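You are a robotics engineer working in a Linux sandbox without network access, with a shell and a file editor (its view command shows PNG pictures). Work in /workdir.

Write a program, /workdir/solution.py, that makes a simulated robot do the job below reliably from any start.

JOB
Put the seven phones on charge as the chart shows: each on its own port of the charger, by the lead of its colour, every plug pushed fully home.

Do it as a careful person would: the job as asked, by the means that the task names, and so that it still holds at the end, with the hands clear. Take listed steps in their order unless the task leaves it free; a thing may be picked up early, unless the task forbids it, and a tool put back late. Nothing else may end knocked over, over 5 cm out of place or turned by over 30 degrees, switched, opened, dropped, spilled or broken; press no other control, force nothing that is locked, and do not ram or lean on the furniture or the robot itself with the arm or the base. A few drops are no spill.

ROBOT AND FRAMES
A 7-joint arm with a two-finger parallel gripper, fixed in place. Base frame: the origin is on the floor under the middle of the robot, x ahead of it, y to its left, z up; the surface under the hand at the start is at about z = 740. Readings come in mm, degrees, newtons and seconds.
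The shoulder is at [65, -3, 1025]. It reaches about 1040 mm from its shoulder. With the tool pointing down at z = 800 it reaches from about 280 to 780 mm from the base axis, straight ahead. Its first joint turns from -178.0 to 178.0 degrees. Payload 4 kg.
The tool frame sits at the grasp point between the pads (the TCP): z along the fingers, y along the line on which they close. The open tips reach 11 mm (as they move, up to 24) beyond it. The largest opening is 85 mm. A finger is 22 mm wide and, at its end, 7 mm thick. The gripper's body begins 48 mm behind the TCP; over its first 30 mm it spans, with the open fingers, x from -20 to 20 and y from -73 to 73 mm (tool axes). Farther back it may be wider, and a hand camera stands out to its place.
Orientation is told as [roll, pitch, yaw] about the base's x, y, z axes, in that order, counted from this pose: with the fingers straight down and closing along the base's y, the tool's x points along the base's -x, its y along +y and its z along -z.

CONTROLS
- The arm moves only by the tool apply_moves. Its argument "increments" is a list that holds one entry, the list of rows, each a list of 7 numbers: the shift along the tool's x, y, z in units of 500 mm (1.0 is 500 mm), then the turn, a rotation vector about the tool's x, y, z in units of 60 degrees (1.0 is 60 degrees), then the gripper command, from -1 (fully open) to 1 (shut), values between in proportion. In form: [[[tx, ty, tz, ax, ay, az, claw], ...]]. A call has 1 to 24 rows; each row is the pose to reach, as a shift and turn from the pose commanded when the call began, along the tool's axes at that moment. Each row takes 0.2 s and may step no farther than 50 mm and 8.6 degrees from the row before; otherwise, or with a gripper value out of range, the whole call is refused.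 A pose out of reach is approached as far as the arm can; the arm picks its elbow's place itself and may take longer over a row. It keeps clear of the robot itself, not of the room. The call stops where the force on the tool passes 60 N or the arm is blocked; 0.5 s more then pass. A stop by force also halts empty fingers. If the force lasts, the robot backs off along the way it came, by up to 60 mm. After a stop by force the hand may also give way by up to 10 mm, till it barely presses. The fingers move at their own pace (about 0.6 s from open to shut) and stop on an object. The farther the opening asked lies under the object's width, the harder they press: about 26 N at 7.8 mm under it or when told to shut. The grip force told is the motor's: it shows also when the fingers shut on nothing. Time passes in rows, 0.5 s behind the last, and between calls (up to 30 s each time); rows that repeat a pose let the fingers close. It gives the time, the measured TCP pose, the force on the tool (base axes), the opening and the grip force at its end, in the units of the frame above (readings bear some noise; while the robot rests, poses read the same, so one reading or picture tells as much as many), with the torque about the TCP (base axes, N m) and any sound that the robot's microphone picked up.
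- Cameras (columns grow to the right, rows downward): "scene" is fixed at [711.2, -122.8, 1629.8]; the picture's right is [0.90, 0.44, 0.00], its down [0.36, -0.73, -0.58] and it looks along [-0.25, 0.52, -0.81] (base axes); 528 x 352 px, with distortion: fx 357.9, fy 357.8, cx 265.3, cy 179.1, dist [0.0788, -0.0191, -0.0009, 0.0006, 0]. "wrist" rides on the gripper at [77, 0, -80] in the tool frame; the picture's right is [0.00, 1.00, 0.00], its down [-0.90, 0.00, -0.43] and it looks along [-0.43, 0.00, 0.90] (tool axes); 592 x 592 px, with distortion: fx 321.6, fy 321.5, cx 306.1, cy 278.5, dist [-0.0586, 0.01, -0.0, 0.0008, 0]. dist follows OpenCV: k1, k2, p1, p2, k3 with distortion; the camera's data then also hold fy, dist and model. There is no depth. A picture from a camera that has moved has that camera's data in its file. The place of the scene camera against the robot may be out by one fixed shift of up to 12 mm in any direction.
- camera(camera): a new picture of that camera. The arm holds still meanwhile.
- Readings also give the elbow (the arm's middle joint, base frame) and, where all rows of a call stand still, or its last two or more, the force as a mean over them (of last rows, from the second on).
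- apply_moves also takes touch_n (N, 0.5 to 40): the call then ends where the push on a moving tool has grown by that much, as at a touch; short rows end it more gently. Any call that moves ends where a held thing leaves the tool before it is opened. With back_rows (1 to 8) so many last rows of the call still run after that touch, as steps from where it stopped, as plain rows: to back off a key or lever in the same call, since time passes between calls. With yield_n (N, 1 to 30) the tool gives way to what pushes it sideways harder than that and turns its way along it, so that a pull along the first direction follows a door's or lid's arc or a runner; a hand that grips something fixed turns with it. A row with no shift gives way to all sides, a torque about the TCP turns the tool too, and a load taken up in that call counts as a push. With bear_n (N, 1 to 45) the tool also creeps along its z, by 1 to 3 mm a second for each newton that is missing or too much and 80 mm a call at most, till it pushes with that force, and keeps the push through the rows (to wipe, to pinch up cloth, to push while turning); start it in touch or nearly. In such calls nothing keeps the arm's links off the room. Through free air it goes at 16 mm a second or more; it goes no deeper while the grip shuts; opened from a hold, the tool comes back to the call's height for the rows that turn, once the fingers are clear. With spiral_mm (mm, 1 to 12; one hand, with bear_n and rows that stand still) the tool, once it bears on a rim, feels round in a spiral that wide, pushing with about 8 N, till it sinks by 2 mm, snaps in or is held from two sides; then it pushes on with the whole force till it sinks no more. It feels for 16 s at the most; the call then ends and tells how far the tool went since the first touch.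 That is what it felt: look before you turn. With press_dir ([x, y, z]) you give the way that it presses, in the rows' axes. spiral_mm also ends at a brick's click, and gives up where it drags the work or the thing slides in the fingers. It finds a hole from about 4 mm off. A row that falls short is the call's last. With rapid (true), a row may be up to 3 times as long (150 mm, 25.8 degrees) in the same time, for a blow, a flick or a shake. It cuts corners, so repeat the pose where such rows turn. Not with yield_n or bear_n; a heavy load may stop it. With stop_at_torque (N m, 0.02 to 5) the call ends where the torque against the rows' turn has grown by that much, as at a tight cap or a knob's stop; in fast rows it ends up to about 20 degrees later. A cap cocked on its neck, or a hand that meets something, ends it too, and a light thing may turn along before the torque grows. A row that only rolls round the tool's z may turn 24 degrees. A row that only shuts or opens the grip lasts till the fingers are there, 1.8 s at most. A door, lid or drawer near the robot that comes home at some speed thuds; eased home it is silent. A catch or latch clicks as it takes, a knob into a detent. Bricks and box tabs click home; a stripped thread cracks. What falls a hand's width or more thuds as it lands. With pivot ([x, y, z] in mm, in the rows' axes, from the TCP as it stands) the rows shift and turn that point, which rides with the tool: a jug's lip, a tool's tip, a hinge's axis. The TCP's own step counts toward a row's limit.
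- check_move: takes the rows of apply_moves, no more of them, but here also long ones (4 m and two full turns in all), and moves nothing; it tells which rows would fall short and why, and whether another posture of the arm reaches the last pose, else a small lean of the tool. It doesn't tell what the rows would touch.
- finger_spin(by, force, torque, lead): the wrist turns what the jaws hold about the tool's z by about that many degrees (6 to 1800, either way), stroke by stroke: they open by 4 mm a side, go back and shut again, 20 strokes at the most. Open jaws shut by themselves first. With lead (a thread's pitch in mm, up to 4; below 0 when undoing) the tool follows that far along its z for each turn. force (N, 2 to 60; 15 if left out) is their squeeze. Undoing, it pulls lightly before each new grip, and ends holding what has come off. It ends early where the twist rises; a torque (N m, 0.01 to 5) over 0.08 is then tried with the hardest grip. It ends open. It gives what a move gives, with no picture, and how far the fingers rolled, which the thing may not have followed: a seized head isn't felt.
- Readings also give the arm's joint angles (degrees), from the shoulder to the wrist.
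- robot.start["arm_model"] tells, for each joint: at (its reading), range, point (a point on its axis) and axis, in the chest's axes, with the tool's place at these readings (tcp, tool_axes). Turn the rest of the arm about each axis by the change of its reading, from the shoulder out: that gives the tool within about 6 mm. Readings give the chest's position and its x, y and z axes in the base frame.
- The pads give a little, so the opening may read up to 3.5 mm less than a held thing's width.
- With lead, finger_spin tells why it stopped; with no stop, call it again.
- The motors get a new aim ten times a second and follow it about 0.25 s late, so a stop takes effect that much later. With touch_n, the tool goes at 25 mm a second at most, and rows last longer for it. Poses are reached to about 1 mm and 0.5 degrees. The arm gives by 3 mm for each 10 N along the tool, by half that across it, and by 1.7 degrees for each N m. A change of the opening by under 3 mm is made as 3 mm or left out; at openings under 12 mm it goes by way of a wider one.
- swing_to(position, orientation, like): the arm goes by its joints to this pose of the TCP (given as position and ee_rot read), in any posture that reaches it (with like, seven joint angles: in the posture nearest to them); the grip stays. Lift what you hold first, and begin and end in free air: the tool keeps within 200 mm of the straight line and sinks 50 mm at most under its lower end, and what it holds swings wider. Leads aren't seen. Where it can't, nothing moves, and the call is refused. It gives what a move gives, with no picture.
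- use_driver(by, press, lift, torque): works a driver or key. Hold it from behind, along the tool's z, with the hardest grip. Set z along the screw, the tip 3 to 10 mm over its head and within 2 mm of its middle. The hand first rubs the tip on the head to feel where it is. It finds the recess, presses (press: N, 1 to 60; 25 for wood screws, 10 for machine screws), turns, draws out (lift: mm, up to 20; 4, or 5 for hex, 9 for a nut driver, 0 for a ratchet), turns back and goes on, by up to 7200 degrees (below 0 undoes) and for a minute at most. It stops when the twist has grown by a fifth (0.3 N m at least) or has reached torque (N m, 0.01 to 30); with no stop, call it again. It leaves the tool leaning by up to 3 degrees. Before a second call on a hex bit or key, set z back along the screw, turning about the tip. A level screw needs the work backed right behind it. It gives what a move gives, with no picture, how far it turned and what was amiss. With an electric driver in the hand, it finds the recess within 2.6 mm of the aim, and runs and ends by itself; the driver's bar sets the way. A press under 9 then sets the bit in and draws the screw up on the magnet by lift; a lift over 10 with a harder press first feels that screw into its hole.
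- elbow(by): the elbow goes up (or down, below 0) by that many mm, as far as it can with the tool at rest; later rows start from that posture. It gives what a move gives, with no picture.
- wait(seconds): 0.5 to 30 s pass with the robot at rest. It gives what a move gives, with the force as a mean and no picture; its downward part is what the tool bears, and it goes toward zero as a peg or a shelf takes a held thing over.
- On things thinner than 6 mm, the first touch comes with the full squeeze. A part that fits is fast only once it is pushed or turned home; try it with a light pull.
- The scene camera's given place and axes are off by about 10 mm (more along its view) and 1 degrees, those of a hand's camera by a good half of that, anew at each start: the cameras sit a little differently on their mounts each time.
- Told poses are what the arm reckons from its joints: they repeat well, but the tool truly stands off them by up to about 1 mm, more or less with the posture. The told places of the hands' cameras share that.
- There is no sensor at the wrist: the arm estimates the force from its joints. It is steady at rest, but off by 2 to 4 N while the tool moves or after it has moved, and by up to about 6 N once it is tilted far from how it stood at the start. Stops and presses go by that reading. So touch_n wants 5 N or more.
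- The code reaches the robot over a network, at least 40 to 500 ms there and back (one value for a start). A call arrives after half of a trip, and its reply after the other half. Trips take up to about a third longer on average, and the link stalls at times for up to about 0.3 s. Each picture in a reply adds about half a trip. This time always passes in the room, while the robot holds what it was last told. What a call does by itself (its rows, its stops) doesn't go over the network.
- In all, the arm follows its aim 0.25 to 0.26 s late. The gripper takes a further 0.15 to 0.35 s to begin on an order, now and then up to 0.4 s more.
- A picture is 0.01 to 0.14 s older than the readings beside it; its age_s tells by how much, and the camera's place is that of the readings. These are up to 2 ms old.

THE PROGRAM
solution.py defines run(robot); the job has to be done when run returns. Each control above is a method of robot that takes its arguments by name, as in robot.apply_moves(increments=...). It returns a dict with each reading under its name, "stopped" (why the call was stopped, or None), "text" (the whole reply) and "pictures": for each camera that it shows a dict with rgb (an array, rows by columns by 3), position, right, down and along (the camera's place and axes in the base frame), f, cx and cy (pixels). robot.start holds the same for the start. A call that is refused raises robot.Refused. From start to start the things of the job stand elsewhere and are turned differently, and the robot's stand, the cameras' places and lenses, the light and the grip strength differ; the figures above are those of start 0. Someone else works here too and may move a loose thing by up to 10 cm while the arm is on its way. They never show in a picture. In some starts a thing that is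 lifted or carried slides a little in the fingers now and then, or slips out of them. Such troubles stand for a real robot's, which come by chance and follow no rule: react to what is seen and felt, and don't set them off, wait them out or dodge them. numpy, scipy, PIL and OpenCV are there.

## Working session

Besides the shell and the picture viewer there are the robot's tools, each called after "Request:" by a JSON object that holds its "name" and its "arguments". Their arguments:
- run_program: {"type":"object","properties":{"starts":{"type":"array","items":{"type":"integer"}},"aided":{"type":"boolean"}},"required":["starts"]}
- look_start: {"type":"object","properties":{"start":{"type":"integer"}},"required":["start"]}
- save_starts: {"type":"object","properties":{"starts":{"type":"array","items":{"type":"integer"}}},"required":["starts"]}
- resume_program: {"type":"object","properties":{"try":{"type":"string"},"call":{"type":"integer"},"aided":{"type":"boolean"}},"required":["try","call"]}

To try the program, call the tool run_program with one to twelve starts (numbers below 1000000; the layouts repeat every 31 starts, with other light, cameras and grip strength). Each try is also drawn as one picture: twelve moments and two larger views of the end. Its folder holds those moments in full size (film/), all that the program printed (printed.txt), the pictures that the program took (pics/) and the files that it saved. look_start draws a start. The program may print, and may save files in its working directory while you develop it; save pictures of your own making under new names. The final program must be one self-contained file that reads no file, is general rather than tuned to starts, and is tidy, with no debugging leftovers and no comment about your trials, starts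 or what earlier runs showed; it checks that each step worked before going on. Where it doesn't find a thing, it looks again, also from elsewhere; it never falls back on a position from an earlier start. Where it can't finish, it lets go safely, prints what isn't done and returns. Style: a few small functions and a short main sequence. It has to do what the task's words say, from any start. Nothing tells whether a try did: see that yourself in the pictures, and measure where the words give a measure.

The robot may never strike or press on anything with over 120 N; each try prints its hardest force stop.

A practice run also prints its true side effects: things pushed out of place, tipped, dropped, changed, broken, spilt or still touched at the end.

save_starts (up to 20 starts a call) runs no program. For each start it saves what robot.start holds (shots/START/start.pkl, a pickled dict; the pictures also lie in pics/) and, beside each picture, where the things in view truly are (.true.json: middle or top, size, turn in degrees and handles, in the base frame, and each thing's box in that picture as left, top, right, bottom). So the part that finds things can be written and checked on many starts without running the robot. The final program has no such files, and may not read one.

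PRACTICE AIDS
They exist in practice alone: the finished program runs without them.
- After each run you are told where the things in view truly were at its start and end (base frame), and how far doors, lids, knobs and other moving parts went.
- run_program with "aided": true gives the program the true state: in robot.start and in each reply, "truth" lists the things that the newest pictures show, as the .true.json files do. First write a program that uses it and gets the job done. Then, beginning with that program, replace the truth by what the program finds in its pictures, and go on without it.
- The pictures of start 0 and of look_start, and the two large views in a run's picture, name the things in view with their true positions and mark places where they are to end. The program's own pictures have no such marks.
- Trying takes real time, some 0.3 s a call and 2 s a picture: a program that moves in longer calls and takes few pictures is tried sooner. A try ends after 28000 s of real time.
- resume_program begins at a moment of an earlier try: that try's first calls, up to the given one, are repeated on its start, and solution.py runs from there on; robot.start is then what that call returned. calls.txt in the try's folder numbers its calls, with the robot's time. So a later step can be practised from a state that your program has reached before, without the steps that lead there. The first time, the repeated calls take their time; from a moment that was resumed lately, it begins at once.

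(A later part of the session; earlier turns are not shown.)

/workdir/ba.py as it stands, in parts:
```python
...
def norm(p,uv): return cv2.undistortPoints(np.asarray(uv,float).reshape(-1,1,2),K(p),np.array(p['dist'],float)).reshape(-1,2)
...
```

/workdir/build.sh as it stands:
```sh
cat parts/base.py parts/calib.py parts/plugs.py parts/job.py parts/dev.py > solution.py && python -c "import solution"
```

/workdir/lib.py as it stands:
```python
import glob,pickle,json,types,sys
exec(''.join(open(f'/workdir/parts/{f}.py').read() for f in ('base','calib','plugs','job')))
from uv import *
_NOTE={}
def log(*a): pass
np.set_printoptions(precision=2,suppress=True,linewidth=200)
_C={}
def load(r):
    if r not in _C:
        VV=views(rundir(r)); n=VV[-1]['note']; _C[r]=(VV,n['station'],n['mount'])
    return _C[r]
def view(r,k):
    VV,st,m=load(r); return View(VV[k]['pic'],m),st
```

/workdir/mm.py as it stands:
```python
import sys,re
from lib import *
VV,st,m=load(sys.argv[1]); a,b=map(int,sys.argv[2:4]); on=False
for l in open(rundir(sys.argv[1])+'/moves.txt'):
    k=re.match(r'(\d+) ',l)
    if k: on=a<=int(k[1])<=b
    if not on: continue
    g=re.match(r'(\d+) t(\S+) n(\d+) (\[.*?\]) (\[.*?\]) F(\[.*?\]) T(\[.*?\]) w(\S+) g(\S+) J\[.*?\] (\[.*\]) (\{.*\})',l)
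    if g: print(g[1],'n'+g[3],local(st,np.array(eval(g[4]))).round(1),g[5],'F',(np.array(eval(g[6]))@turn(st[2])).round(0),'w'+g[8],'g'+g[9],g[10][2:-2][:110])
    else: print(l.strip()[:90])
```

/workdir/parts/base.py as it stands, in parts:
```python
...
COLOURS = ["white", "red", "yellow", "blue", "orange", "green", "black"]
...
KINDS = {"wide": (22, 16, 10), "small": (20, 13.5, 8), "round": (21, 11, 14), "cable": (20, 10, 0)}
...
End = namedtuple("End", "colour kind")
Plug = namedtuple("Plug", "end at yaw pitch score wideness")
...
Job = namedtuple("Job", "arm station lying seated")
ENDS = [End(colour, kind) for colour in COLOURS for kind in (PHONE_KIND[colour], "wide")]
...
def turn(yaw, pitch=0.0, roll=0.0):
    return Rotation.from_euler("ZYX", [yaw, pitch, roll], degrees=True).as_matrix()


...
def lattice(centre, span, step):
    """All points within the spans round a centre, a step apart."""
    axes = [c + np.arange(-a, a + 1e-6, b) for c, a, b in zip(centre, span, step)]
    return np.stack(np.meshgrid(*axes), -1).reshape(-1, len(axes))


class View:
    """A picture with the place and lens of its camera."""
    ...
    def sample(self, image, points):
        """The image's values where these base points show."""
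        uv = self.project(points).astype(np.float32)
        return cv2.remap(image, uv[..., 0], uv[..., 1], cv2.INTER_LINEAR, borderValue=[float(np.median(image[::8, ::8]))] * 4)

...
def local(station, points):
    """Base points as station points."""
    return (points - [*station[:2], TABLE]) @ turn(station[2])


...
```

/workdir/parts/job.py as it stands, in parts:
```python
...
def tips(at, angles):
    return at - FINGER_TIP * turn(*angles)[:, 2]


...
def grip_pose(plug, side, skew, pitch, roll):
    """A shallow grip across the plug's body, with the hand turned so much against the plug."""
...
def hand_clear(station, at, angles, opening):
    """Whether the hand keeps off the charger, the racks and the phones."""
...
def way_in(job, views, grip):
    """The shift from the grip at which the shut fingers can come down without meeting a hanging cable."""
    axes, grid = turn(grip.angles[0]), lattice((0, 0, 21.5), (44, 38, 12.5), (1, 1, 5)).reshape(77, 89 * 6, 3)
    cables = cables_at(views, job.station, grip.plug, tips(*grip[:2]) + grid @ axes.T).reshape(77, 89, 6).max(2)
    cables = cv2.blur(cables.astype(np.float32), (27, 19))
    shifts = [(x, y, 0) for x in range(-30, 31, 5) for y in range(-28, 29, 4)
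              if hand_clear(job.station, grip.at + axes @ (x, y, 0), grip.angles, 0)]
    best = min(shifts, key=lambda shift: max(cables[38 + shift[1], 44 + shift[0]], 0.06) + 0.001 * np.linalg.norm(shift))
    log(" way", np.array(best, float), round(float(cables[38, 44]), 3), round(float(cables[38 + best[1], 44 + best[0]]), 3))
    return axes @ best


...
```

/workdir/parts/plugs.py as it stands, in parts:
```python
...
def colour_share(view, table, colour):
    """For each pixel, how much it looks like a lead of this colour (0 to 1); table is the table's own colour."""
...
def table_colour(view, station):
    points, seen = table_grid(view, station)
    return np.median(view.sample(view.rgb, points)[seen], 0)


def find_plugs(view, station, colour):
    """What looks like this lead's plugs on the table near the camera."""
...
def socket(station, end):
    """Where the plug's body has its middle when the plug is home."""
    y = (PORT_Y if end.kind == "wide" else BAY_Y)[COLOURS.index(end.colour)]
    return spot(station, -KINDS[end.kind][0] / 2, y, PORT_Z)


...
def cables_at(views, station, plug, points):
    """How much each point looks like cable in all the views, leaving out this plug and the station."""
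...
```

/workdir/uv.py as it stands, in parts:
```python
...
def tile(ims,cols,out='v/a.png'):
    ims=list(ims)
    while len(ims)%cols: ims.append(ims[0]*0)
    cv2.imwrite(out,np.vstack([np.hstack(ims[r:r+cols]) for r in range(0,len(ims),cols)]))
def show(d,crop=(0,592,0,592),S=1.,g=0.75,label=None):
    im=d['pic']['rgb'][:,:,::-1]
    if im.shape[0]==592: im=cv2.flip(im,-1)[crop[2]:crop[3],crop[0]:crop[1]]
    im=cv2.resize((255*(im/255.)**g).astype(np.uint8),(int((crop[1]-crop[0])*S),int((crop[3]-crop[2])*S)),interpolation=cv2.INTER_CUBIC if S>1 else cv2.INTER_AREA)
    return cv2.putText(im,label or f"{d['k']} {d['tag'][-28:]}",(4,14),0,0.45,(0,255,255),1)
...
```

View /workdir/v/a.png

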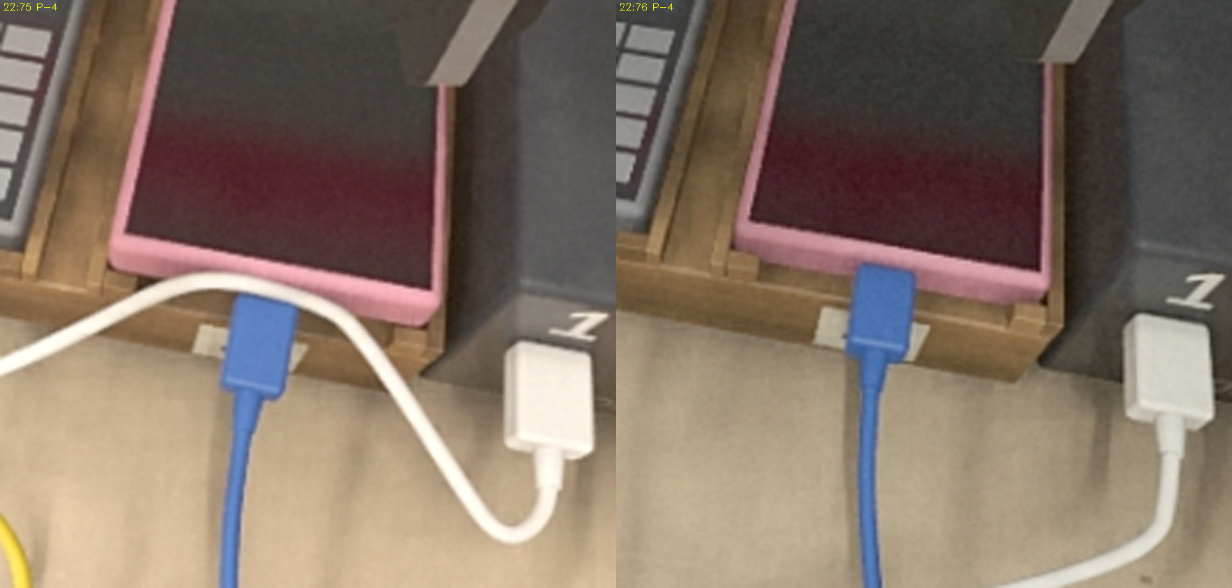

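```bash
cd /workdir && cat > c4.py <<'E'
from lib import *
import lib,re
out=[]
for d in sorted(glob.glob('runs/01[78]_*')+glob.glob('runs/02[12]_*')):
    r=f"{int(d[5:8])}:{d.split('start')[1]}"
    VV,st,m=load(r); lib._C.clear()
    ways={}; last=None
    for l in open(d+'/moves.txt'):
        if l.startswith('#  way'): last=l[7:].strip()
        k=re.match(r'\d+ PIC (\d+)',l)
        if k: ways[int(k[1])]=last
    for v in VV:
        if not v['tag'].endswith('insert'): continue
        (colour,kind)=v['note']['plug'][0]
        if kind=='wide': continue
        w=View(v['pic'],m); tab=table_colour(w,st)
        sh=np.max([colour_share(w,tab,c) for c in COLOURS[:-1] if c!=colour],0)
        L,W,T=KINDS[kind]
        c=socket(st,End(colour,kind))+turn(st[2])@[-T-14,0,1]
        sc=[]
        for s in (-1,1):
            P=c+lattice((L/2+2,s*22,0),(8,2,6),(1,2,1))@turn(st[2]).T
            sc.append(w.sample(sh,P[None]).max())
        out.append((min(sc),max(sc),r,v['k'],colour,ways[v['k']],show(v,crop=(170,420,130,330),S=0.85,label=f"{r} {v['k']} {min(sc):.2f}")))
out.sort(key=lambda o:-o[0]-0.3*o[1])
print(len(out))
for o in out[:24]: print(np.round(o[:2],2),*o[2:6])
tile([o[-1] for o in out[:24]],6)
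print([ (o[2],o[3],o[4],o[5]) for o in out if float(o[5].strip('[').split()[0])<=-10])
E
python c4.py 2>&1 | cut -c1-1500
```

```text
287
[0.48 0.52] 22:76 81 white [0. 0. 0.] 0.026 0.026
[0.42 0.7 ] 18:18 76 white [0. 0. 0.] 0.05 0.05
[0.47 0.52] 21:42 106 yellow [0. 0. 0.] 0.001 0.001
[0.48 0.48] 22:64 80 white [0. 0. 0.] 0.036 0.036
[0.47 0.48] 22:76 123 red [0. 0. 0.] 0.024 0.024
[0.46 0.49] 22:77 56 white [0. 0. 0.] 0.036 0.036
[0.46 0.47] 21:39 131 yellow [0. 0. 0.] 0.001 0.001
[0.42 0.59] 17:33 67 white [0. 0. 0.] 0.035 0.035
[0.44 0.5 ] 21:32 127 green [0. 0. 0.] 0.007 0.007
[0.44 0.45] 21:40 63 white [0. 0. 0.] 0.048 0.048
[0.43 0.46] 18:23 123 yellow [0. 0. 0.] 0.001 0.001
[0.43 0.46] 21:40 103 yellow [0. 0. 0.] 0.0 0.0
[0.43 0.44] 22:76 117 green [0. 0. 0.] 0.002 0.002
[0.43 0.45] 18:22 133 yellow [0. 0. 0.] 0.001 0.001
[0.43 0.43] 22:64 120 yellow [0. 0. 0.] 0.001 0.001
[0.42 0.46] 22:28 93 green [0. 0. 0.] 0.012 0.012
[0.43 0.45] 17:43 92 white [0. 0. 0.] 0.032 0.032
[0.39 0.55] 18:21 106 green [0. 0. 0.] 0.006 0.006
[0.42 0.43] 18:44 215 yellow [0. 0. 0.] 0.001 0.001
[0.4  0.47] 21:40 94 green [0. 0. 0.] 0.007 0.007
[0.41 0.46] 18:27 105 yellow [0. 0. 0.] 0.001 0.001
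[0.42 0.44] 21:56 86 white [0. 0. 0.] 0.032 0.032
[0.42 0.43] 18:17 148 yellow [0. 0. 0.] 0.001 0.001
[0.41 0.43] 17:33 107 yellow [0. 0. 0.] 0.002 0.002
[('22:75', 199, 'blue', '[-20.  -8.   0.] 0.619 0.039')]
```

View /workdir/v/a.png

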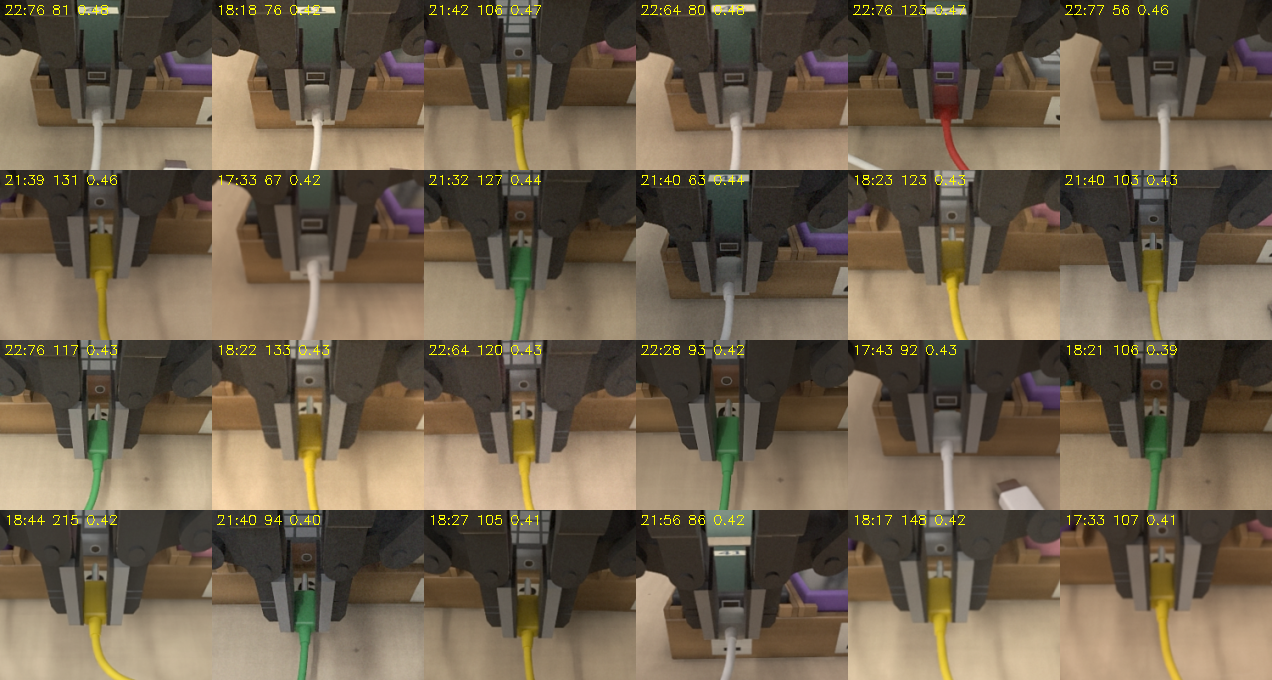

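```bash
cd /workdir && N=$(grep -m1 -E "passe|60 N|force on the tool pass" runs/022_start77/moves.txt | cut -d' ' -f1); echo $N; python mm.py 22:77 $((N-8)) $((N+4)) | cut -c1-190; cat > c5.py <<'E'
from lib import *
import lib,re
def ways(job,views,grip):
    axes, grid = turn(grip.angles[0]), lattice((0, 0, 21.5), (44, 38, 12.5), (1, 1, 5)).reshape(77, 89 * 6, 3)
    cables = cables_at(views, job.station, grip.plug, tips(*grip[:2]) + grid @ axes.T).reshape(77, 89, 6).max(2)
    cables = cv2.blur(cables.astype(np.float32), (27, 19))
    shifts = [(x, y, 0) for x in range(-30, 31, 5) for y in range(-28, 29, 4)
              if hand_clear(job.station, grip.at + axes @ (x, y, 0), grip.angles, 0)]
    f=lambda s: max(cables[38 + s[1], 44 + s[0]], 0.06) + 0.001 * np.linalg.norm(s)
    ahead=lambda s: cables[38, 44 + s[0]:60].max(initial=0)
    a=min(shifts,key=f); b=min(shifts,key=lambda s:f(s)+0.05*(ahead(s)>0.15))
    return a,b,ahead(a),ahead(b),cables[38+b[1],44+b[0]]
for r in sys.argv[1:]:
    VV,st,m=load(r); lib._C.clear(); n=0
    class A: pass
    for i,v in enumerate(VV):
        if not v['tag'].endswith('aside') or not v['note'].get('to'): continue
        (e,*rest)=v['note']['plug']; plug=Plug(End(*e),*rest)
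        vs=[View(VV[i-1]['pic'],m),View(v['pic'],m)]
        job=Job(None,st,{plug.end:plug},{x for x in ENDS if x.colour==plug.end.colour and x!=plug.end and np.linalg.norm(plug.at)<0})
        f=[p for p in find_plugs(vs[0],st,plug.end.colour) if np.linalg.norm(p.at-plug.at)<25]
        if not f: continue
        plug=f[0]._replace(end=plug.end)
        grip=grip_pose(plug,1,0,v['note']['grip'][1][1],0); n+=1
        a,b,x,y,z=ways(job,vs,grip)
        if a!=b or x>0.1: print(r,i,*plug.end,local(st,plug.at)[:2].round(),a[:2],b[:2],np.round([x,y,z],2),flush=True)
E
(python c5.py 22:75 22:76 22:77 22:78 22:79 22:74 > /tmp/a.txt &  python c5.py 22:28 22:29 22:30 22:64 22:70 22:72 > /tmp/b.txt; wait); cat /tmp/a.txt /tmp/b.txt | cut -c1-110
```

```text
48
40 n2 [-73.1 158.5  72. ] [0.2, 0.1, 16.2] F [-1. -1.  0.] w0.0 g22.2 
41 n6 [-72.6 158.5  36.9] [0.2, 0.1, 16.1] F [-1. -1.  1.] w0.0 g22.6 
42 n1 [-72.7 158.4  36.9] [0.2, 0.1, 16.1] F [-1. -1.  1.] w24.0 g0.0 mean force: [-0.63, -1.56, 1.15]
43 n2 [-72.8 158.1  28.9] [0.2, 0.1, 16.2] F [-1. -1.  0.] w24.0 g0.0 
#  lower 0 [ 0.17 -0.34 -0.08]
44 n1 [-72.4 158.   29.4] [0.2, 0.1, 16.1] F [-1. -1.  0.] w24.0 g0.1 mean force: [0.06, -0.89, 0.05]
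#  down [ 0.47 -0.14  0.42] [0.0, -0.9, 0.0]
45 n4 [-72.4 158.   29.4] [0.2, 0.1, 16.1] F [-1. -1.  0.] w16.5 g27.5 mean force: [0.07, -0.9, 0.03]
#  shut [ 0.47 -0.14  0.42] 16.5 27.5
46 n4 [-72.5 158.3  85.7] [0.3, 0.1, 16.1] F [-1. -1. -1.] w16.5 g22.6 
47 n6 [-58.1 268.   84.4] [0.2, 0.0, 44.7] F [-1. -1. -1.] w16.5 g28.4 
48 n10 [-58.  267.8  32.6] [0.1, 0.1, 44.7] F [-2. -1. -1.] w0.0 g22.3 stops so far: 1, the hardest at 60 N', 'stopped in row 10: the force on the tool passed its limit at 60 N (the
#  set down False [ 0.36 -0.7   3.2 ]
49 n3 [-57.8 268.1  33.3] [0.2, 0.1, 44.7] F [-3. -1. -1.] w24.0 g0.1 mean force: [-1.44, -2.47, -0.69]', 'stops so far: 1, the hardest at 60 N
50 n7 [-58.1 268.7 106.9] [0.2, 0.0, 44.7] F [-1. -1. -2.] w24.0 g0.1 stops so far: 1, the hardest at 60 N
# bring red wide False [44.9  0.   0. ]
51 n2 [-62.3 268.3  99.9] [0.2, 0.1, 44.8] F [-1. -1.  0.] w84.7 g0.1 stops so far: 1, the hardest at 60 N
52 PIC 13 spread_out/bring/look_closely
#  seen red [('small', array([-53.53, 307.82]), 13, 1.25, -0.45), ('wide', array([-51.35, 
22:75 146 blue wide [-27.  46.] (0, 8) (0, 8) [0.28 0.28 0.05]
22:75 155 white wide [-67. 359.] (-5, 8) (-5, 8) [0.11 0.11 0.06]
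22:75 159 white wide [-31.  97.] (-5, 4) (10, -12) [0.16 0.15 0.03]
22:75 162 white wide [-23. 137.] (-10, 4) (20, -24) [0.32 0.   0.02]
22:75 170 orange wide [-29. -48.] (-5, 0) (-5, 0) [0.19 0.19 0.03]
22:75 176 black wide [ -47. -267.] (0, 0) (0, 0) [0.11 0.11 0.04]
22:75 198 blue small [-59. 116.] (-20, -8) (20, 12) [0.62 0.   0.04]
22:76 86 blue wide [-54.  44.] (-5, 8) (20, 12) [0.33 0.   0.02]
22:76 98 white wide [-53. 342.] (0, 8) (20, -16) [0.18 0.   0.06]
22:76 100 white wide [-63. 342.] (0, 12) (20, -12) [0.25 0.   0.05]
22:76 103 orange wide [-55. -46.] (0, 0) (0, 0) [0.11 0.11 0.05]
22:76 109 black wide [ -47. -266.] (0, 0) (0, 0) [0.13 0.13 0.04]
22:77 61 blue wide [-54.  45.] (-5, 4) (20, 12) [0.27 0.   0.02]
22:77 73 orange wide [-53. -45.] (-5, 0) (20, -12) [0.19 0.   0.01]
22:78 87 blue wide [-54.  45.] (0, 8) (20, 12) [0.28 0.   0.02]
22:78 96 white wide [-49. 347.] (0, 8) (20, -28) [0.15 0.   0.06]
22:78 99 white wide [-35. 120.] (-5, -8) (-5, -8) [0.11 0.11 0.05]
22:78 104 orange wide [-54. -47.] (0, 0) (0, 0) [0.14 0.14 0.06]
22:78 110 black wide [ -48. -267.] (0, 0) (0, 0) [0.1  0.1  0.04]
22:79 112 blue wide [-33.  48.] (-5, 4) (-5, 4) [0.31 0.31 0.05]
22:79 121 white wide [-65. 338.] (0, 12) (20, -12) [0.3  0.   0.05]
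22:79 124 orange wide [-35. -47.] (-5, 0) (-5, 0) [0.21 0.21 0.02]
22:79 130 black wide [ -48. -266.] (0, 0) (0, 0) [0.13 0.13 0.06]
22:74 108 blue wide [-54.  45.] (0, 8) (20, 12) [0.32 0.   0.02]
22:74 117 white wide [-38. 350.] (0, 0) (0, 0) [0.27 0.27 0.03]
22:74 119 white wide [-51. 349.] (0, 0) (0, 0) [0.11 0.11 0.04]
22:74 122 orange wide [-53. -46.] (-5, 0) (20, -12) [0.18 0.   0.01]
22:74 128 black wide [ -45. -264.] (0, 0) (20, 28) [0.16 0.   0.07]
22:28 67 blue wide [-54.  44.] (-5, 4) (20, 12) [0.31 0.   0.02]
22:28 76 white wide [-46. 347.] (0, 0) (0, 0) [0.18 0.18 0.03]
22:28 79 orange wide [-57. -48.] (0, 0) (0, 0) [0.14 0.14 0.06]
22:28 85 black wide [ -43. -266.] (0, 0) (20, -28) [0.19 0.   0.07]
22:29 102 blue wide [-55.  43.] (-5, 4) (20, 12) [0.27 0.   0.01]
22:29 111 white wide [-59. 337.] (0, 12) (20, -16) [0.32 0.   0.01]
22:29 114 orange wide [-55. -48.] (0, 0) (0, 0) [0.15 0.15 0.06]
22:29 120 black wide [ -48. -267.] (0, -4) (0, -4) [0.13 0.13 0.06]
22:30 66 blue wide [-54.  45.] (-5, 8) (20, 12) [0.34 0.   0.02]
22:30 75 white wide [-46. 347.] (0, 0) (20, -28) [0.16 0.   0.06]
22:30 110 blue small [-25. 150.] (0, 4) (0, 4) [0.21 0.21 0.06]
22:64 85 blue wide [-55.  44.] (-5, 4) (20, 12) [0.29 0.   0.02]
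22:64 97 orange wide [-56. -49.] (0, 0) (20, -12) [0.16 0.   0.01]
22:64 103 black wide [ -49. -266.] (0, 0) (0, 0) [0.1  0.1  0.05]
22:70 63 blue wide [-54.  45.] (-5, 8) (20, 12) [0.33 0.   0.02]
22:70 81 black wide [ -45. -266.] (0, 0) (0, 0) [0.16 0.16 0.05]
22:72 109 blue wide [-41.  47.] (-5, 4) (20, 12) [0.31 0.   0.02]
22:72 121 orange wide [-40. -45.] (-5, 0) (20, 12) [0.19 0.   0.01]
```

```bash
cd /workdir && python - <<'E'
p='parts/job.py'; s=open(p).read()
a='''    best = min(shifts, key=lambda shift: max(cables[38 + shift[1], 44 + shift[0]], 0.06) + 0.001 * np.linalg.norm(shift))
'''
b='''
    def cost(shift):
        x, y, _ = shift
        on_nose = grip.plug.end.kind != "wide" and cables[38, 44 + x:60].max(initial=0) > 0.2
        return max(cables[38 + y, 44 + x], 0.06) + 0.001 * np.hypot(x, y) + 0.05 * on_nose

    best = min(shifts, key=cost)
'''
assert a in s
s=s.replace(a,b)
s=s.replace('''    """The shift from the grip at which the shut fingers can come down without meeting a hanging cable."""
''','''    """The shift from the grip at which the shut fingers can come down without meeting a hanging cable.

    They come down before such a cable if they can: from behind they would push it onto the plug's nose.
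    """
''')
open(p,'w').write(s)
E
sh build.sh; sed -n '/^def way_in/,/^def holds/p' solution.py
```

```text
def way_in(job, views, grip):
    """The shift from the grip at which the shut fingers can come down without meeting a hanging cable.

    They come down before such a cable if they can: from behind they would push it onto the plug's nose.
    """
    axes, grid = turn(grip.angles[0]), lattice((0, 0, 21.5), (44, 38, 12.5), (1, 1, 5)).reshape(77, 89 * 6, 3)
    cables = cables_at(views, job.station, grip.plug, tips(*grip[:2]) + grid @ axes.T).reshape(77, 89, 6).max(2)
    cables = cv2.blur(cables.astype(np.float32), (27, 19))
    shifts = [(x, y, 0) for x in range(-30, 31, 5) for y in range(-28, 29, 4)
              if hand_clear(job.station, grip.at + axes @ (x, y, 0), grip.angles, 0)]

    def cost(shift):
        x, y, _ = shift
        on_nose = grip.plug.end.kind != "wide" and cables[38, 44 + x:60].max(initial=0) > 0.2
        return max(cables[38 + y, 44 + x], 0.06) + 0.001 * np.hypot(x, y) + 0.05 * on_nose

    best = min(shifts, key=cost)
    log(" way", np.array(best, float), round(float(cables[38, 44]), 3), round(float(cables[38 + best[1], 44 + best[0]]), 3))
    return axes @ best


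def holds(arm):
```

Request:
{"name": "run_program", "arguments": {"starts": [75,106,137,107,108,105,101,109,110,123,116,111]}}

```text
start 75: the program ran to its end; ended at 1474 s after 1028 calls; force stops 0; side effects: none; picture: runs/023_start75/film.png
truly, at the start (base frame, mm): white phone lead middle [34.0, 634.0, 742.0]; wide white plug middle [125.0, 691.0, 744.0], turned -46.0 degrees; small white plug middle [95.0, 722.0, 744.0], turned -46.0 degrees; red phone lead middle [117.0, 426.0, 743.0]; wide red plug middle [156.0, 525.0, 745.0], turned -9.0 degrees; small red plug middle [113.0, 534.0, 744.0], turned -10.0 degrees; yellow phone lead middle [173.0, 468.0, 744.0]; wide yellow plug middle [240.0, 540.0, 744.0], turned -37.0 degrees; round yellow plug middle [207.0, 569.0, 744.0], turned -37.0 degrees; blue phone lead middle [319.0, 371.0, 743.0]; wide blue plug middle [381.0, 462.0, 744.0], turned -23.0 degrees; small blue plug middle [338.0, 473.0, 744.0], turned -22.0 degrees; orange phone lead middle [287.0, 313.0, 743.0]; wide orange plug middle [388.0, 399.0, 745.0], turned -63.0 degrees; small orange plug middle [386.0, 245.0, 744.0], turned -111.0 degrees; green phone lead middle [445.0, 223.0, 743.0]
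truly, at the end (base frame, mm): white phone lead middle [206.0, 597.0, 765.0]; wide white plug middle [363.0, 534.0, 777.0], turned -45.0 degrees; small white plug middle [144.0, 753.0, 777.0], turned -44.0 degrees; red phone lead middle [232.0, 546.0, 758.0]; wide red plug middle [382.0, 515.0, 777.0], turned -45.0 degrees; small red plug middle [201.0, 696.0, 777.0], turned -45.0 degrees; yellow phone lead middle [271.0, 499.0, 759.0]; wide yellow plug middle [401.0, 496.0, 777.0], turned -45.0 degrees; round yellow plug middle [262.0, 639.0, 777.0], turned -44.0 degrees; blue phone lead middle [300.0, 454.0, 757.0]; wide blue plug middle [420.0, 477.0, 777.0], turned -45.0 degrees; small blue plug middle [317.0, 579.0, 777.0], turned -45.0 degrees; orange phone lead middle [406.0, 346.0, 758.0]; wide orange plug middle [439.0, 458.0, 777.0], turned -45.0 degrees; small orange plug middle [522.0, 374.0, 777.0], turned -45.0 degrees; green phone lead middle [450.0, 307.0, 759.0]

start 106: the program ran to its end; ended at 1873 s after 1079 calls; force stops 0; side effects: none; picture: runs/023_start106/film.png
truly, at the start (base frame, mm): white phone lead middle [34.0, 634.0, 742.0]; wide white plug middle [125.0, 691.0, 744.0], turned -46.0 degrees; small white plug middle [95.0, 722.0, 744.0], turned -46.0 degrees; red phone lead middle [117.0, 426.0, 743.0]; wide red plug middle [156.0, 525.0, 745.0], turned -9.0 degrees; small red plug middle [113.0, 534.0, 744.0], turned -10.0 degrees; yellow phone lead middle [173.0, 468.0, 744.0]; wide yellow plug middle [240.0, 540.0, 744.0], turned -37.0 degrees; round yellow plug middle [207.0, 569.0, 744.0], turned -37.0 degrees; blue phone lead middle [319.0, 371.0, 743.0]; wide blue plug middle [381.0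, 462.0, 744.0], turned -23.0 degrees; small blue plug middle [338.0, 473.0, 744.0], turned -22.0 degrees; orange phone lead middle [287.0, 313.0, 743.0]; wide orange plug middle [388.0, 399.0, 745.0], turned -63.0 degrees; small orange plug middle [386.0, 245.0, 744.0], turned -111.0 degrees; green phone lead middle [445.0, 223.0, 743.0]
truly, at the end (base frame, mm): white phone lead middle [211.0, 598.0, 787.0]; wide white plug middle [362.0, 534.0, 777.0], turned -45.0 degrees; small white plug middle [143.0, 754.0, 777.0], turned -45.0 degrees; red phone lead middle [231.0, 545.0, 761.0]; wide red plug middle [381.0, 515.0, 777.0], turned -45.0 degrees; small red plug middle [201.0, 696.0, 777.0], turned -45.0 degrees; yellow phone lead middle [271.0, 499.0, 761.0]; wide yellow plug middle [401.0, 496.0, 777.0], turned -45.0 degrees; round yellow plug middle [262.0, 640.0, 777.0], turned -45.0 degrees; blue phone lead middle [300.0, 454.0, 757.0]; wide blue plug middle [420.0, 476.0, 776.0], turned -44.0 degrees; small blue plug middle [317.0, 580.0, 777.0], turned -45.0 degrees; orange phone lead middle [406.0, 345.0, 758.0]; wide orange plug middle [439.0, 457.0, 777.0], turned -45.0 degrees; small orange plug middle [522.0, 375.0, 777.0], turned -45.0 degrees; green phone lead middle [450.0, 307.0, 759.0]

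start 137: the program ran to its end; ended at 1653 s after 1083 calls; force stops 0; side effects: none; picture: runs/023_start137/film.png
truly, at the start (base frame, mm): white phone lead middle [34.0, 634.0, 742.0]; wide white plug middle [125.0, 691.0, 744.0], turned -46.0 degrees; small white plug middle [95.0, 722.0, 744.0], turned -46.0 degrees; red phone lead middle [117.0, 426.0, 743.0]; wide red plug middle [156.0, 525.0, 745.0], turned -9.0 degrees; small red plug middle [113.0, 534.0, 744.0], turned -10.0 degrees; yellow phone lead middle [173.0, 468.0, 744.0]; wide yellow plug middle [240.0, 540.0, 744.0], turned -37.0 degrees; round yellow plug middle [207.0, 569.0, 744.0], turned -37.0 degrees; blue phone lead middle [319.0, 371.0, 743.0]; wide blue plug middle [381.0, 462.0, 744.0], turned -23.0 degrees; small blue plug middle [338.0, 473.0, 744.0], turned -22.0 degrees; orange phone lead middle [287.0, 313.0, 743.0]; wide orange plug middle [388.0, 399.0, 745.0], turned -63.0 degrees; small orange plug middle [386.0, 245.0, 744.0], turned -111.0 degrees; green phone lead middle [445.0, 223.0, 743.0]
truly, at the end (base frame, mm): white phone lead middle [211.0, 598.0, 787.0]; wide white plug middle [363.0, 534.0, 777.0], turned -45.0 degrees; small white plug middle [143.0, 754.0, 777.0], turned -45.0 degrees; red phone lead middle [232.0, 545.0, 760.0]; wide red plug middle [382.0, 515.0, 777.0], turned -45.0 degrees; small red plug middle [201.0, 695.0, 777.0], turned -45.0 degrees; yellow phone lead middle [270.0, 500.0, 759.0]; wide yellow plug middle [401.0, 496.0, 777.0], turned -45.0 degrees; round yellow plug middle [262.0, 640.0, 777.0], turned -45.0 degrees; blue phone lead middle [301.0, 454.0, 758.0]; wide blue plug middle [420.0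, 477.0, 777.0], turned -45.0 degrees; small blue plug middle [317.0, 580.0, 777.0], turned -45.0 degrees; orange phone lead middle [405.0, 347.0, 758.0]; wide orange plug middle [439.0, 458.0, 777.0], turned -45.0 degrees; small orange plug middle [522.0, 375.0, 777.0], turned -45.0 degrees; green phone lead middle [451.0, 307.0, 758.0]

start 107: the program ran to its end; ended at 1182 s after 752 calls; force stops 0; side effects: none; picture: runs/023_start107/film.png
truly, at the start (base frame, mm): white phone lead middle [464.0, 399.0, 743.0]; wide white plug middle [558.0, 446.0, 745.0], turned -50.0 degrees; small white plug middle [533.0, 483.0, 744.0], turned -51.0 degrees; red phone lead middle [515.0, 384.0, 743.0]; wide red plug middle [610.0, 335.0, 744.0], turned -106.0 degrees; small red plug middle [623.0, 377.0, 744.0], turned -107.0 degrees; yellow phone lead middle [496.0, 230.0, 742.0]; wide yellow plug middle [613.0, 235.0, 744.0], turned -81.0 degrees; round yellow plug middle [585.0, 277.0, 744.0], turned -81.0 degrees; blue phone lead middle [491.0, 179.0, 744.0]; wide blue plug middle [586.0, 144.0, 744.0], turned -102.0 degrees; small blue plug middle [600.0, 170.0, 744.0], turned -100.0 degrees; orange phone lead middle [455.0, 56.0, 742.0]; wide orange plug middle [562.0, 67.0, 744.0], turned -96.0 degrees; small orange plug middle [557.0, 23.0, 744.0], turned -96.0 degrees; green phone lead middle [518.0, -118.0, 742.0]
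truly, at the end (base frame, mm): white phone lead middle [618.0, 327.0, 767.0]; wide white plug middle [684.0, 171.0, 777.0], turned -90.0 degrees; small white plug middle [684.0, 481.0, 777.0], turned -89.0 degrees; red phone lead middle [599.0, 272.0, 760.0]; wide red plug middle [684.0, 144.0, 777.0], turned -90.0 degrees; small red plug middle [684.0, 399.0, 777.0], turned -90.0 degrees; yellow phone lead middle [589.0, 216.0, 758.0]; wide yellow plug middle [684.0, 117.0, 777.0], turned -90.0 degrees; round yellow plug middle [688.0, 316.0, 777.0], turned -89.0 degrees; blue phone lead middle [583.0, 159.0, 758.0]; wide blue plug middle [684.0, 90.0, 777.0], turned -90.0 degrees; small blue plug middle [684.0, 235.0, 777.0], turned -90.0 degrees; orange phone lead middle [582.0, 10.0, 758.0]; wide orange plug middle [684.0, 63.0, 777.0], turned -90.0 degrees; small orange plug middle [684.0, -55.0, 777.0], turned -90.0 degrees; green phone lead middle [586.0, -43.0, 759.0]

start 108: the program ran to its end; ended at 3824 s after 2201 calls; force stops 0; side effects: none; picture: runs/023_start108/film.png
truly, at the start (base frame, mm): white phone lead middle [53.0, 612.0, 742.0]; wide white plug middle [129.0, 688.0, 744.0], turned -33.0 degrees; small white plug middle [92.0, 712.0, 744.0], turned -33.0 degrees; red phone lead middle [169.0, 495.0, 742.0]; wide red plug middle [268.0, 542.0, 744.0], turned -51.0 degrees; small red plug middle [238.0, 573.0, 744.0], turned -48.0 degrees; yellow phone lead middle [182.0, 366.0, 744.0]; wide yellow plug middle [263.0, 439.0, 745.0], turned -40.0 degrees; round yellow plug middle [235.0, 458.0, 748.0], turned -46.0 degrees; blue phone lead middle [241.0, 423.0, 742.0]; wide blue plug middle [325.0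, 490.0, 744.0], turned -40.0 degrees; small blue plug middle [292.0, 518.0, 744.0], turned -40.0 degrees; orange phone lead middle [386.0, 252.0, 742.0]; wide orange plug middle [412.0, 357.0, 744.0], turned -26.0 degrees; small orange plug middle [451.0, 337.0, 744.0], turned -26.0 degrees; green phone lead middle [475.0, 211.0, 742.0]
truly, at the end (base frame, mm): white phone lead middle [120.0, 607.0, 743.0]; wide white plug middle [211.0, 674.0, 754.0], turned -67.0 degrees; small white plug middle [107.0, 712.0, 744.0], turned -13.0 degrees; red phone lead middle [221.0, 508.0, 751.0]; wide red plug middle [362.0, 534.0, 777.0], turned -45.0 degrees; small red plug middle [153.0, 647.0, 744.0], turned 9.0 degrees; yellow phone lead middle [251.0, 483.0, 752.0]; wide yellow plug middle [382.0, 515.0, 777.0], turned -45.0 degrees; round yellow plug middle [214.0, 624.0, 744.0], turned -3.0 degrees; blue phone lead middle [286.0, 442.0, 750.0]; wide blue plug middle [401.0, 496.0, 777.0], turned -45.0 degrees; small blue plug middle [272.0, 565.0, 744.0], turned -13.0 degrees; orange phone lead middle [360.0, 366.0, 750.0]; wide orange plug middle [420.0, 477.0, 777.0], turned -45.0 degrees; small orange plug middle [475.0, 366.0, 744.0], turned -67.0 degrees; green phone lead middle [402.0, 320.0, 754.0]
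call limit

start 105: the program ran to its end; ended at 1430 s after 897 calls; force stops 0; side effects: none; picture: runs/023_start105/film.png
truly, at the start (base frame, mm): white phone lead middle [135.0, 592.0, 742.0]; wide white plug middle [177.0, 690.0, 744.0], turned -11.0 degrees; small white plug middle [134.0, 699.0, 744.0], turned -11.0 degrees; red phone lead middle [178.0, 455.0, 743.0]; wide red plug middle [223.0, 552.0, 745.0], turned -13.0 degrees; small red plug middle [181.0, 562.0, 744.0], turned -13.0 degrees; yellow phone lead middle [229.0, 483.0, 743.0]; wide yellow plug middle [318.0, 543.0, 744.0], turned -44.0 degrees; round yellow plug middle [289.0, 577.0, 744.0], turned -44.0 degrees; blue phone lead middle [304.0, 365.0, 742.0]; wide blue plug middle [402.0, 411.0, 744.0], turned -53.0 degrees; small blue plug middle [375.0, 446.0, 744.0], turned -53.0 degrees; orange phone lead middle [407.0, 368.0, 742.0]; wide orange plug middle [477.0, 455.0, 744.0], turned -61.0 degrees; small orange plug middle [498.0, 416.0, 744.0], turned -61.0 degrees; green phone lead middle [494.0, 229.0, 743.0]
truly, at the end (base frame, mm): white phone lead middle [277.0, 598.0, 766.0]; wide white plug middle [433.0, 534.0, 777.0], turned -45.0 degrees; small white plug middle [214.0, 753.0, 777.0], turned -45.0 degrees; red phone lead middle [306.0, 543.0, 760.0]; wide red plug middle [452.0, 515.0, 777.0], turned -45.0 degrees; small red plug middle [272.0, 695.0, 778.0], turned -43.0 degrees; yellow phone lead middle [334.0, 499.0, 758.0]; wide yellow plug middle [472.0, 496.0, 777.0], turned -45.0 degrees; round yellow plug middle [333.0, 640.0, 777.0], turned -45.0 degrees; blue phone lead middle [371.0, 454.0, 758.0]; wide blue plug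 middle [491.0, 477.0, 777.0], turned -45.0 degrees; small blue plug middle [389.0, 579.0, 777.0], turned -45.0 degrees; orange phone lead middle [483.0, 340.0, 758.0]; wide orange plug middle [510.0, 458.0, 777.0], turned -45.0 degrees; small orange plug middle [593.0, 374.0, 777.0], turned -45.0 degrees; green phone lead middle [522.0, 306.0, 759.0]

start 101: the program ran to its end; ended at 1073 s after 636 calls; force stops 0; side effects: none; picture: runs/023_start101/film.png
truly, at the start (base frame, mm): white phone lead middle [68.0, 625.0, 742.0]; wide white plug middle [170.0, 658.0, 744.0], turned -60.0 degrees; small white plug middle [148.0, 696.0, 744.0], turned -60.0 degrees; red phone lead middle [122.0, 507.0, 742.0]; wide red plug middle [229.0, 515.0, 744.0], turned -74.0 degrees; small red plug middle [217.0, 557.0, 744.0], turned -74.0 degrees; yellow phone lead middle [219.0, 462.0, 745.0]; wide yellow plug middle [305.0, 524.0, 744.0], turned -42.0 degrees; round yellow plug middle [275.0, 556.0, 744.0], turned -43.0 degrees; blue phone lead middle [273.0, 384.0, 743.0]; wide blue plug middle [365.0, 431.0, 744.0], turned -49.0 degrees; small blue plug middle [347.0, 467.0, 744.0], turned -48.0 degrees; orange phone lead middle [339.0, 334.0, 742.0]; wide orange plug middle [422.0, 400.0, 744.0], turned -62.0 degrees; small orange plug middle [443.0, 362.0, 744.0], turned -64.0 degrees; green phone lead middle [439.0, 221.0, 742.0]
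truly, at the end (base frame, mm): white phone lead middle [241.0, 562.0, 768.0]; wide white plug middle [398.0, 499.0, 777.0], turned -45.0 degrees; small white plug middle [179.0, 718.0, 777.0], turned -45.0 degrees; red phone lead middle [267.0, 510.0, 760.0]; wide red plug middle [417.0, 480.0, 777.0], turned -45.0 degrees; small red plug middle [237.0, 660.0, 777.0], turned -45.0 degrees; yellow phone lead middle [298.0, 466.0, 760.0]; wide yellow plug middle [436.0, 461.0, 777.0], turned -45.0 degrees; round yellow plug middle [297.0, 605.0, 777.0], turned -45.0 degrees; blue phone lead middle [335.0, 419.0, 758.0]; wide blue plug middle [455.0, 442.0, 777.0], turned -45.0 degrees; small blue plug middle [353.0, 544.0, 777.0], turned -45.0 degrees; orange phone lead middle [440.0, 312.0, 758.0]; wide orange plug middle [474.0, 422.0, 777.0], turned -45.0 degrees; small orange plug middle [558.0, 339.0, 777.0], turned -45.0 degrees; green phone lead middle [486.0, 271.0, 759.0]

start 109: the program ran to its end; ended at 1159 s after 741 calls; force stops 0; side effects: none; picture: runs/023_start109/film.png
truly, at the start (base frame, mm): white phone lead middle [7.0, 504.0, 741.0]; wide white plug middle [100.0, 558.0, 744.0], turned -48.0 degrees; small white plug middle [70.0, 590.0, 744.0], turned -48.0 degrees; red phone lead middle [177.0, 521.0, 742.0]; wide red plug middle [217.0, 629.0, 744.0], turned -16.0 degrees; small red plug middle [180.0, 618.0, 744.0], turned -12.0 degrees; yellow phone lead middle [206.0, 383.0, 742.0]; wide yellow plug middle [305.0, 465.0, 744.0], turned -49.0 degrees; round yellow plug middle [245.0, 457.0, 744.0], turned -52.0 degrees; blue phone lead middle [343.0, 338.0, 742.0]; wide blue plug middle [420.0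, 413.0, 744.0], turned -33.0 degrees; small blue plug middle [383.0, 437.0, 744.0], turned -33.0 degrees; orange phone lead middle [349.0, 214.0, 743.0]; wide orange plug middle [407.0, 332.0, 744.0], turned -34.0 degrees; small orange plug middle [420.0, 259.0, 744.0], turned -28.0 degrees; green phone lead middle [419.0, 165.0, 743.0]
truly, at the end (base frame, mm): white phone lead middle [241.0, 563.0, 767.0]; wide white plug middle [398.0, 499.0, 777.0], turned -45.0 degrees; small white plug middle [179.0, 718.0, 777.0], turned -45.0 degrees; red phone lead middle [267.0, 510.0, 760.0]; wide red plug middle [417.0, 480.0, 777.0], turned -45.0 degrees; small red plug middle [237.0, 660.0, 777.0], turned -45.0 degrees; yellow phone lead middle [297.0, 465.0, 758.0]; wide yellow plug middle [436.0, 460.0, 777.0], turned -45.0 degrees; round yellow plug middle [298.0, 604.0, 777.0], turned -45.0 degrees; blue phone lead middle [336.0, 419.0, 758.0]; wide blue plug middle [455.0, 441.0, 777.0], turned -45.0 degrees; small blue plug middle [353.0, 544.0, 777.0], turned -45.0 degrees; orange phone lead middle [441.0, 311.0, 758.0]; wide orange plug middle [474.0, 422.0, 777.0], turned -45.0 degrees; small orange plug middle [558.0, 339.0, 777.0], turned -45.0 degrees; green phone lead middle [486.0, 271.0, 759.0]

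start 110: the program ran to its end; ended at 1366 s after 925 calls; force stops 0; side effects: none; picture: runs/023_start110/film.png
truly, at the start (base frame, mm): white phone lead middle [-41.0, 659.0, 742.0]; wide white plug middle [65.0, 673.0, 744.0], turned -71.0 degrees; small white plug middle [51.0, 714.0, 744.0], turned -71.0 degrees; red phone lead middle [68.0, 602.0, 742.0]; wide red plug middle [174.0, 621.0, 744.0], turned -68.0 degrees; small red plug middle [158.0, 661.0, 744.0], turned -68.0 degrees; yellow phone lead middle [183.0, 497.0, 742.0]; wide yellow plug middle [255.0, 577.0, 744.0], turned -30.0 degrees; round yellow plug middle [218.0, 602.0, 744.0], turned -30.0 degrees; blue phone lead middle [260.0, 395.0, 743.0]; wide blue plug middle [345.0, 462.0, 744.0], turned -40.0 degrees; small blue plug middle [311.0, 490.0, 744.0], turned -40.0 degrees; orange phone lead middle [290.0, 331.0, 743.0]; wide orange plug middle [381.0, 386.0, 745.0], turned -70.0 degrees; small orange plug middle [397.0, 345.0, 744.0], turned -71.0 degrees; green phone lead middle [384.0, 266.0, 743.0]
truly, at the end (base frame, mm): white phone lead middle [171.0, 633.0, 767.0]; wide white plug middle [327.0, 569.0, 777.0], turned -45.0 degrees; small white plug middle [108.0, 789.0, 777.0], turned -45.0 degrees; red phone lead middle [196.0, 580.0, 760.0]; wide red plug middle [346.0, 550.0, 777.0], turned -45.0 degrees; yellow phone lead middle [227.0, 535.0, 758.0]; wide yellow plug middle [365.0, 531.0, 777.0], turned -45.0 degrees; blue phone lead middle [264.0, 490.0, 758.0]; wide blue plug middle [384.0, 512.0, 777.0], turned -45.0 degrees; orange phone lead middle [370.0, 382.0, 758.0]; wide orange plug middle [404.0, 493.0, 777.0], turned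 -45.0 degrees; small orange plug middle [487.0, 410.0, 777.0], turned -45.0 degrees; green phone lead middle [415.0, 342.0, 759.0]; wide green plug middle [423.0, 474.0, 777.0], turned -45.0 degrees; round green plug middle [548.0, 354.0, 777.0], turned -45.0 degrees; black phone lead middle [459.0, 309.0, 761.0]

start 123: the program ran to its end; ended at 1016 s after 632 calls; force stops 0; side effects: none; picture: runs/023_start123/film.png
truly, at the start (base frame, mm): white phone lead middle [15.0, 614.0, 743.0]; wide white plug middle [102.0, 669.0, 745.0], turned -44.0 degrees; small white plug middle [79.0, 705.0, 744.0], turned -43.0 degrees; red phone lead middle [87.0, 580.0, 742.0]; wide red plug middle [197.0, 584.0, 744.0], turned -77.0 degrees; small red plug middle [182.0, 625.0, 744.0], turned -76.0 degrees; yellow phone lead middle [199.0, 350.0, 743.0]; wide yellow plug middle [295.0, 402.0, 745.0], turned -53.0 degrees; round yellow plug middle [269.0, 434.0, 744.0], turned -47.0 degrees; blue phone lead middle [285.0, 348.0, 742.0]; wide blue plug middle [388.0, 380.0, 744.0], turned -60.0 degrees; small blue plug middle [366.0, 418.0, 744.0], turned -60.0 degrees; orange phone lead middle [381.0, 280.0, 742.0]; wide orange plug middle [452.0, 362.0, 744.0], turned -52.0 degrees; small orange plug middle [477.0, 326.0, 744.0], turned -54.0 degrees; green phone lead middle [391.0, 187.0, 742.0]
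truly, at the end (base frame, mm): white phone lead middle [241.0, 562.0, 766.0]; wide white plug middle [398.0, 499.0, 777.0], turned -45.0 degrees; small white plug middle [179.0, 718.0, 777.0], turned -45.0 degrees; red phone lead middle [267.0, 510.0, 760.0]; wide red plug middle [417.0, 480.0, 777.0], turned -45.0 degrees; small red plug middle [236.0, 660.0, 777.0], turned -45.0 degrees; yellow phone lead middle [298.0, 464.0, 758.0]; wide yellow plug middle [436.0, 460.0, 777.0], turned -45.0 degrees; round yellow plug middle [297.0, 605.0, 777.0], turned -45.0 degrees; blue phone lead middle [334.0, 420.0, 757.0]; wide blue plug middle [455.0, 441.0, 777.0], turned -45.0 degrees; small blue plug middle [353.0, 544.0, 777.0], turned -44.0 degrees; orange phone lead middle [441.0, 311.0, 758.0]; wide orange plug middle [475.0, 422.0, 777.0], turned -45.0 degrees; small orange plug middle [558.0, 339.0, 777.0], turned -45.0 degrees; green phone lead middle [486.0, 271.0, 759.0]

start 116: the program ran to its end; ended at 1507 s after 760 calls; force stops 0; side effects: none; picture: runs/023_start116/film.png
truly, at the start (base frame, mm): white phone lead middle [30.0, 700.0, 742.0]; wide white plug middle [138.0, 701.0, 744.0], turned -78.0 degrees; small white plug middle [128.0, 744.0, 744.0], turned -78.0 degrees; red phone lead middle [164.0, 586.0, 743.0]; wide red plug middle [242.0, 655.0, 745.0], turned -37.0 degrees; small red plug middle [213.0, 685.0, 744.0], turned -33.0 degrees; yellow phone lead middle [190.0, 531.0, 743.0]; wide yellow plug middle [296.0, 557.0, 744.0], turned -62.0 degrees; round yellow plug middle [277.0, 597.0, 744.0], turned -64.0 degrees; blue phone lead middle [310.0, 419.0, 742.0]; wide blue plug middle [403.0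, 474.0, 744.0], turned -47.0 degrees; small blue plug middle [373.0, 507.0, 744.0], turned -47.0 degrees; orange phone lead middle [349.0, 307.0, 742.0]; wide orange plug middle [427.0, 401.0, 744.0], turned -42.0 degrees; small orange plug middle [426.0, 353.0, 744.0], turned -44.0 degrees; green phone lead middle [468.0, 285.0, 742.0]
truly, at the end (base frame, mm): white phone lead middle [241.0, 633.0, 767.0]; wide white plug middle [398.0, 569.0, 777.0], turned -45.0 degrees; small white plug middle [178.0, 789.0, 777.0], turned -45.0 degrees; red phone lead middle [267.0, 581.0, 760.0]; wide red plug middle [417.0, 550.0, 777.0], turned -45.0 degrees; small red plug middle [237.0, 731.0, 777.0], turned -45.0 degrees; yellow phone lead middle [298.0, 535.0, 758.0]; wide yellow plug middle [436.0, 531.0, 777.0], turned -45.0 degrees; round yellow plug middle [297.0, 675.0, 777.0], turned -45.0 degrees; blue phone lead middle [335.0, 490.0, 758.0]; wide blue plug middle [455.0, 512.0, 777.0], turned -45.0 degrees; small blue plug middle [353.0, 615.0, 777.0], turned -45.0 degrees; orange phone lead middle [441.0, 382.0, 759.0]; wide orange plug middle [474.0, 493.0, 777.0], turned -45.0 degrees; small orange plug middle [558.0, 410.0, 777.0], turned -45.0 degrees; green phone lead middle [486.0, 342.0, 759.0]

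start 111: the program ran to its end; ended at 1148 s after 757 calls; force stops 0; side effects: none; picture: runs/023_start111/film.png
truly, at the start (base frame, mm): white phone lead middle [531.0, 539.0, 742.0]; wide white plug middle [630.0, 498.0, 744.0], turned -100.0 degrees; small white plug middle [638.0, 542.0, 744.0], turned -100.0 degrees; red phone lead middle [510.0, 394.0, 742.0]; wide red plug middle [595.0, 328.0, 744.0], turned -116.0 degrees; small red plug middle [614.0, 367.0, 744.0], turned -116.0 degrees; yellow phone lead middle [459.0, 241.0, 742.0]; wide yellow plug middle [550.0, 182.0, 744.0], turned -111.0 degrees; round yellow plug middle [569.0, 222.0, 744.0], turned -111.0 degrees; blue phone lead middle [565.0, 148.0, 742.0]; wide blue plug middle [641.0, 187.0, 744.0], turned -86.0 degrees; small blue plug middle [638.0, 231.0, 744.0], turned -86.0 degrees; orange phone lead middle [505.0, 7.0, 742.0]; wide orange plug middle [601.0, 54.0, 744.0], turned -76.0 degrees; small orange plug middle [612.0, 12.0, 744.0], turned -76.0 degrees; green phone lead middle [526.0, -178.0, 743.0]
truly, at the end (base frame, mm): white phone lead middle [617.0, 325.0, 766.0]; wide white plug middle [684.0, 171.0, 777.0], turned -90.0 degrees; red phone lead middle [599.0, 271.0, 760.0]; wide red plug middle [684.0, 144.0, 777.0], turned -90.0 degrees; small red plug middle [684.0, 399.0, 777.0], turned -90.0 degrees; yellow phone lead middle [589.0, 216.0, 758.0]; wide yellow plug middle [684.0, 117.0, 777.0], turned -90.0 degrees; round yellow plug middle [688.0, 317.0, 777.0], turned -90.0 degrees; blue phone lead middle [592.0, 135.0, 759.0]; wide blue plug middle [684.0, 90.0, 777.0], turned -90.0 degrees; small blue plug middle [684.0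, 235.0, 777.0], turned -90.0 degrees; orange phone lead middle [582.0, 9.0, 758.0]; wide orange plug middle [684.0, 63.0, 777.0], turned -90.0 degrees; small orange plug middle [684.0, -55.0, 777.0], turned -90.0 degrees; green phone lead middle [585.0, -52.0, 759.0]; wide green plug middle [684.0, 36.0, 777.0], turned -90.0 degrees
```

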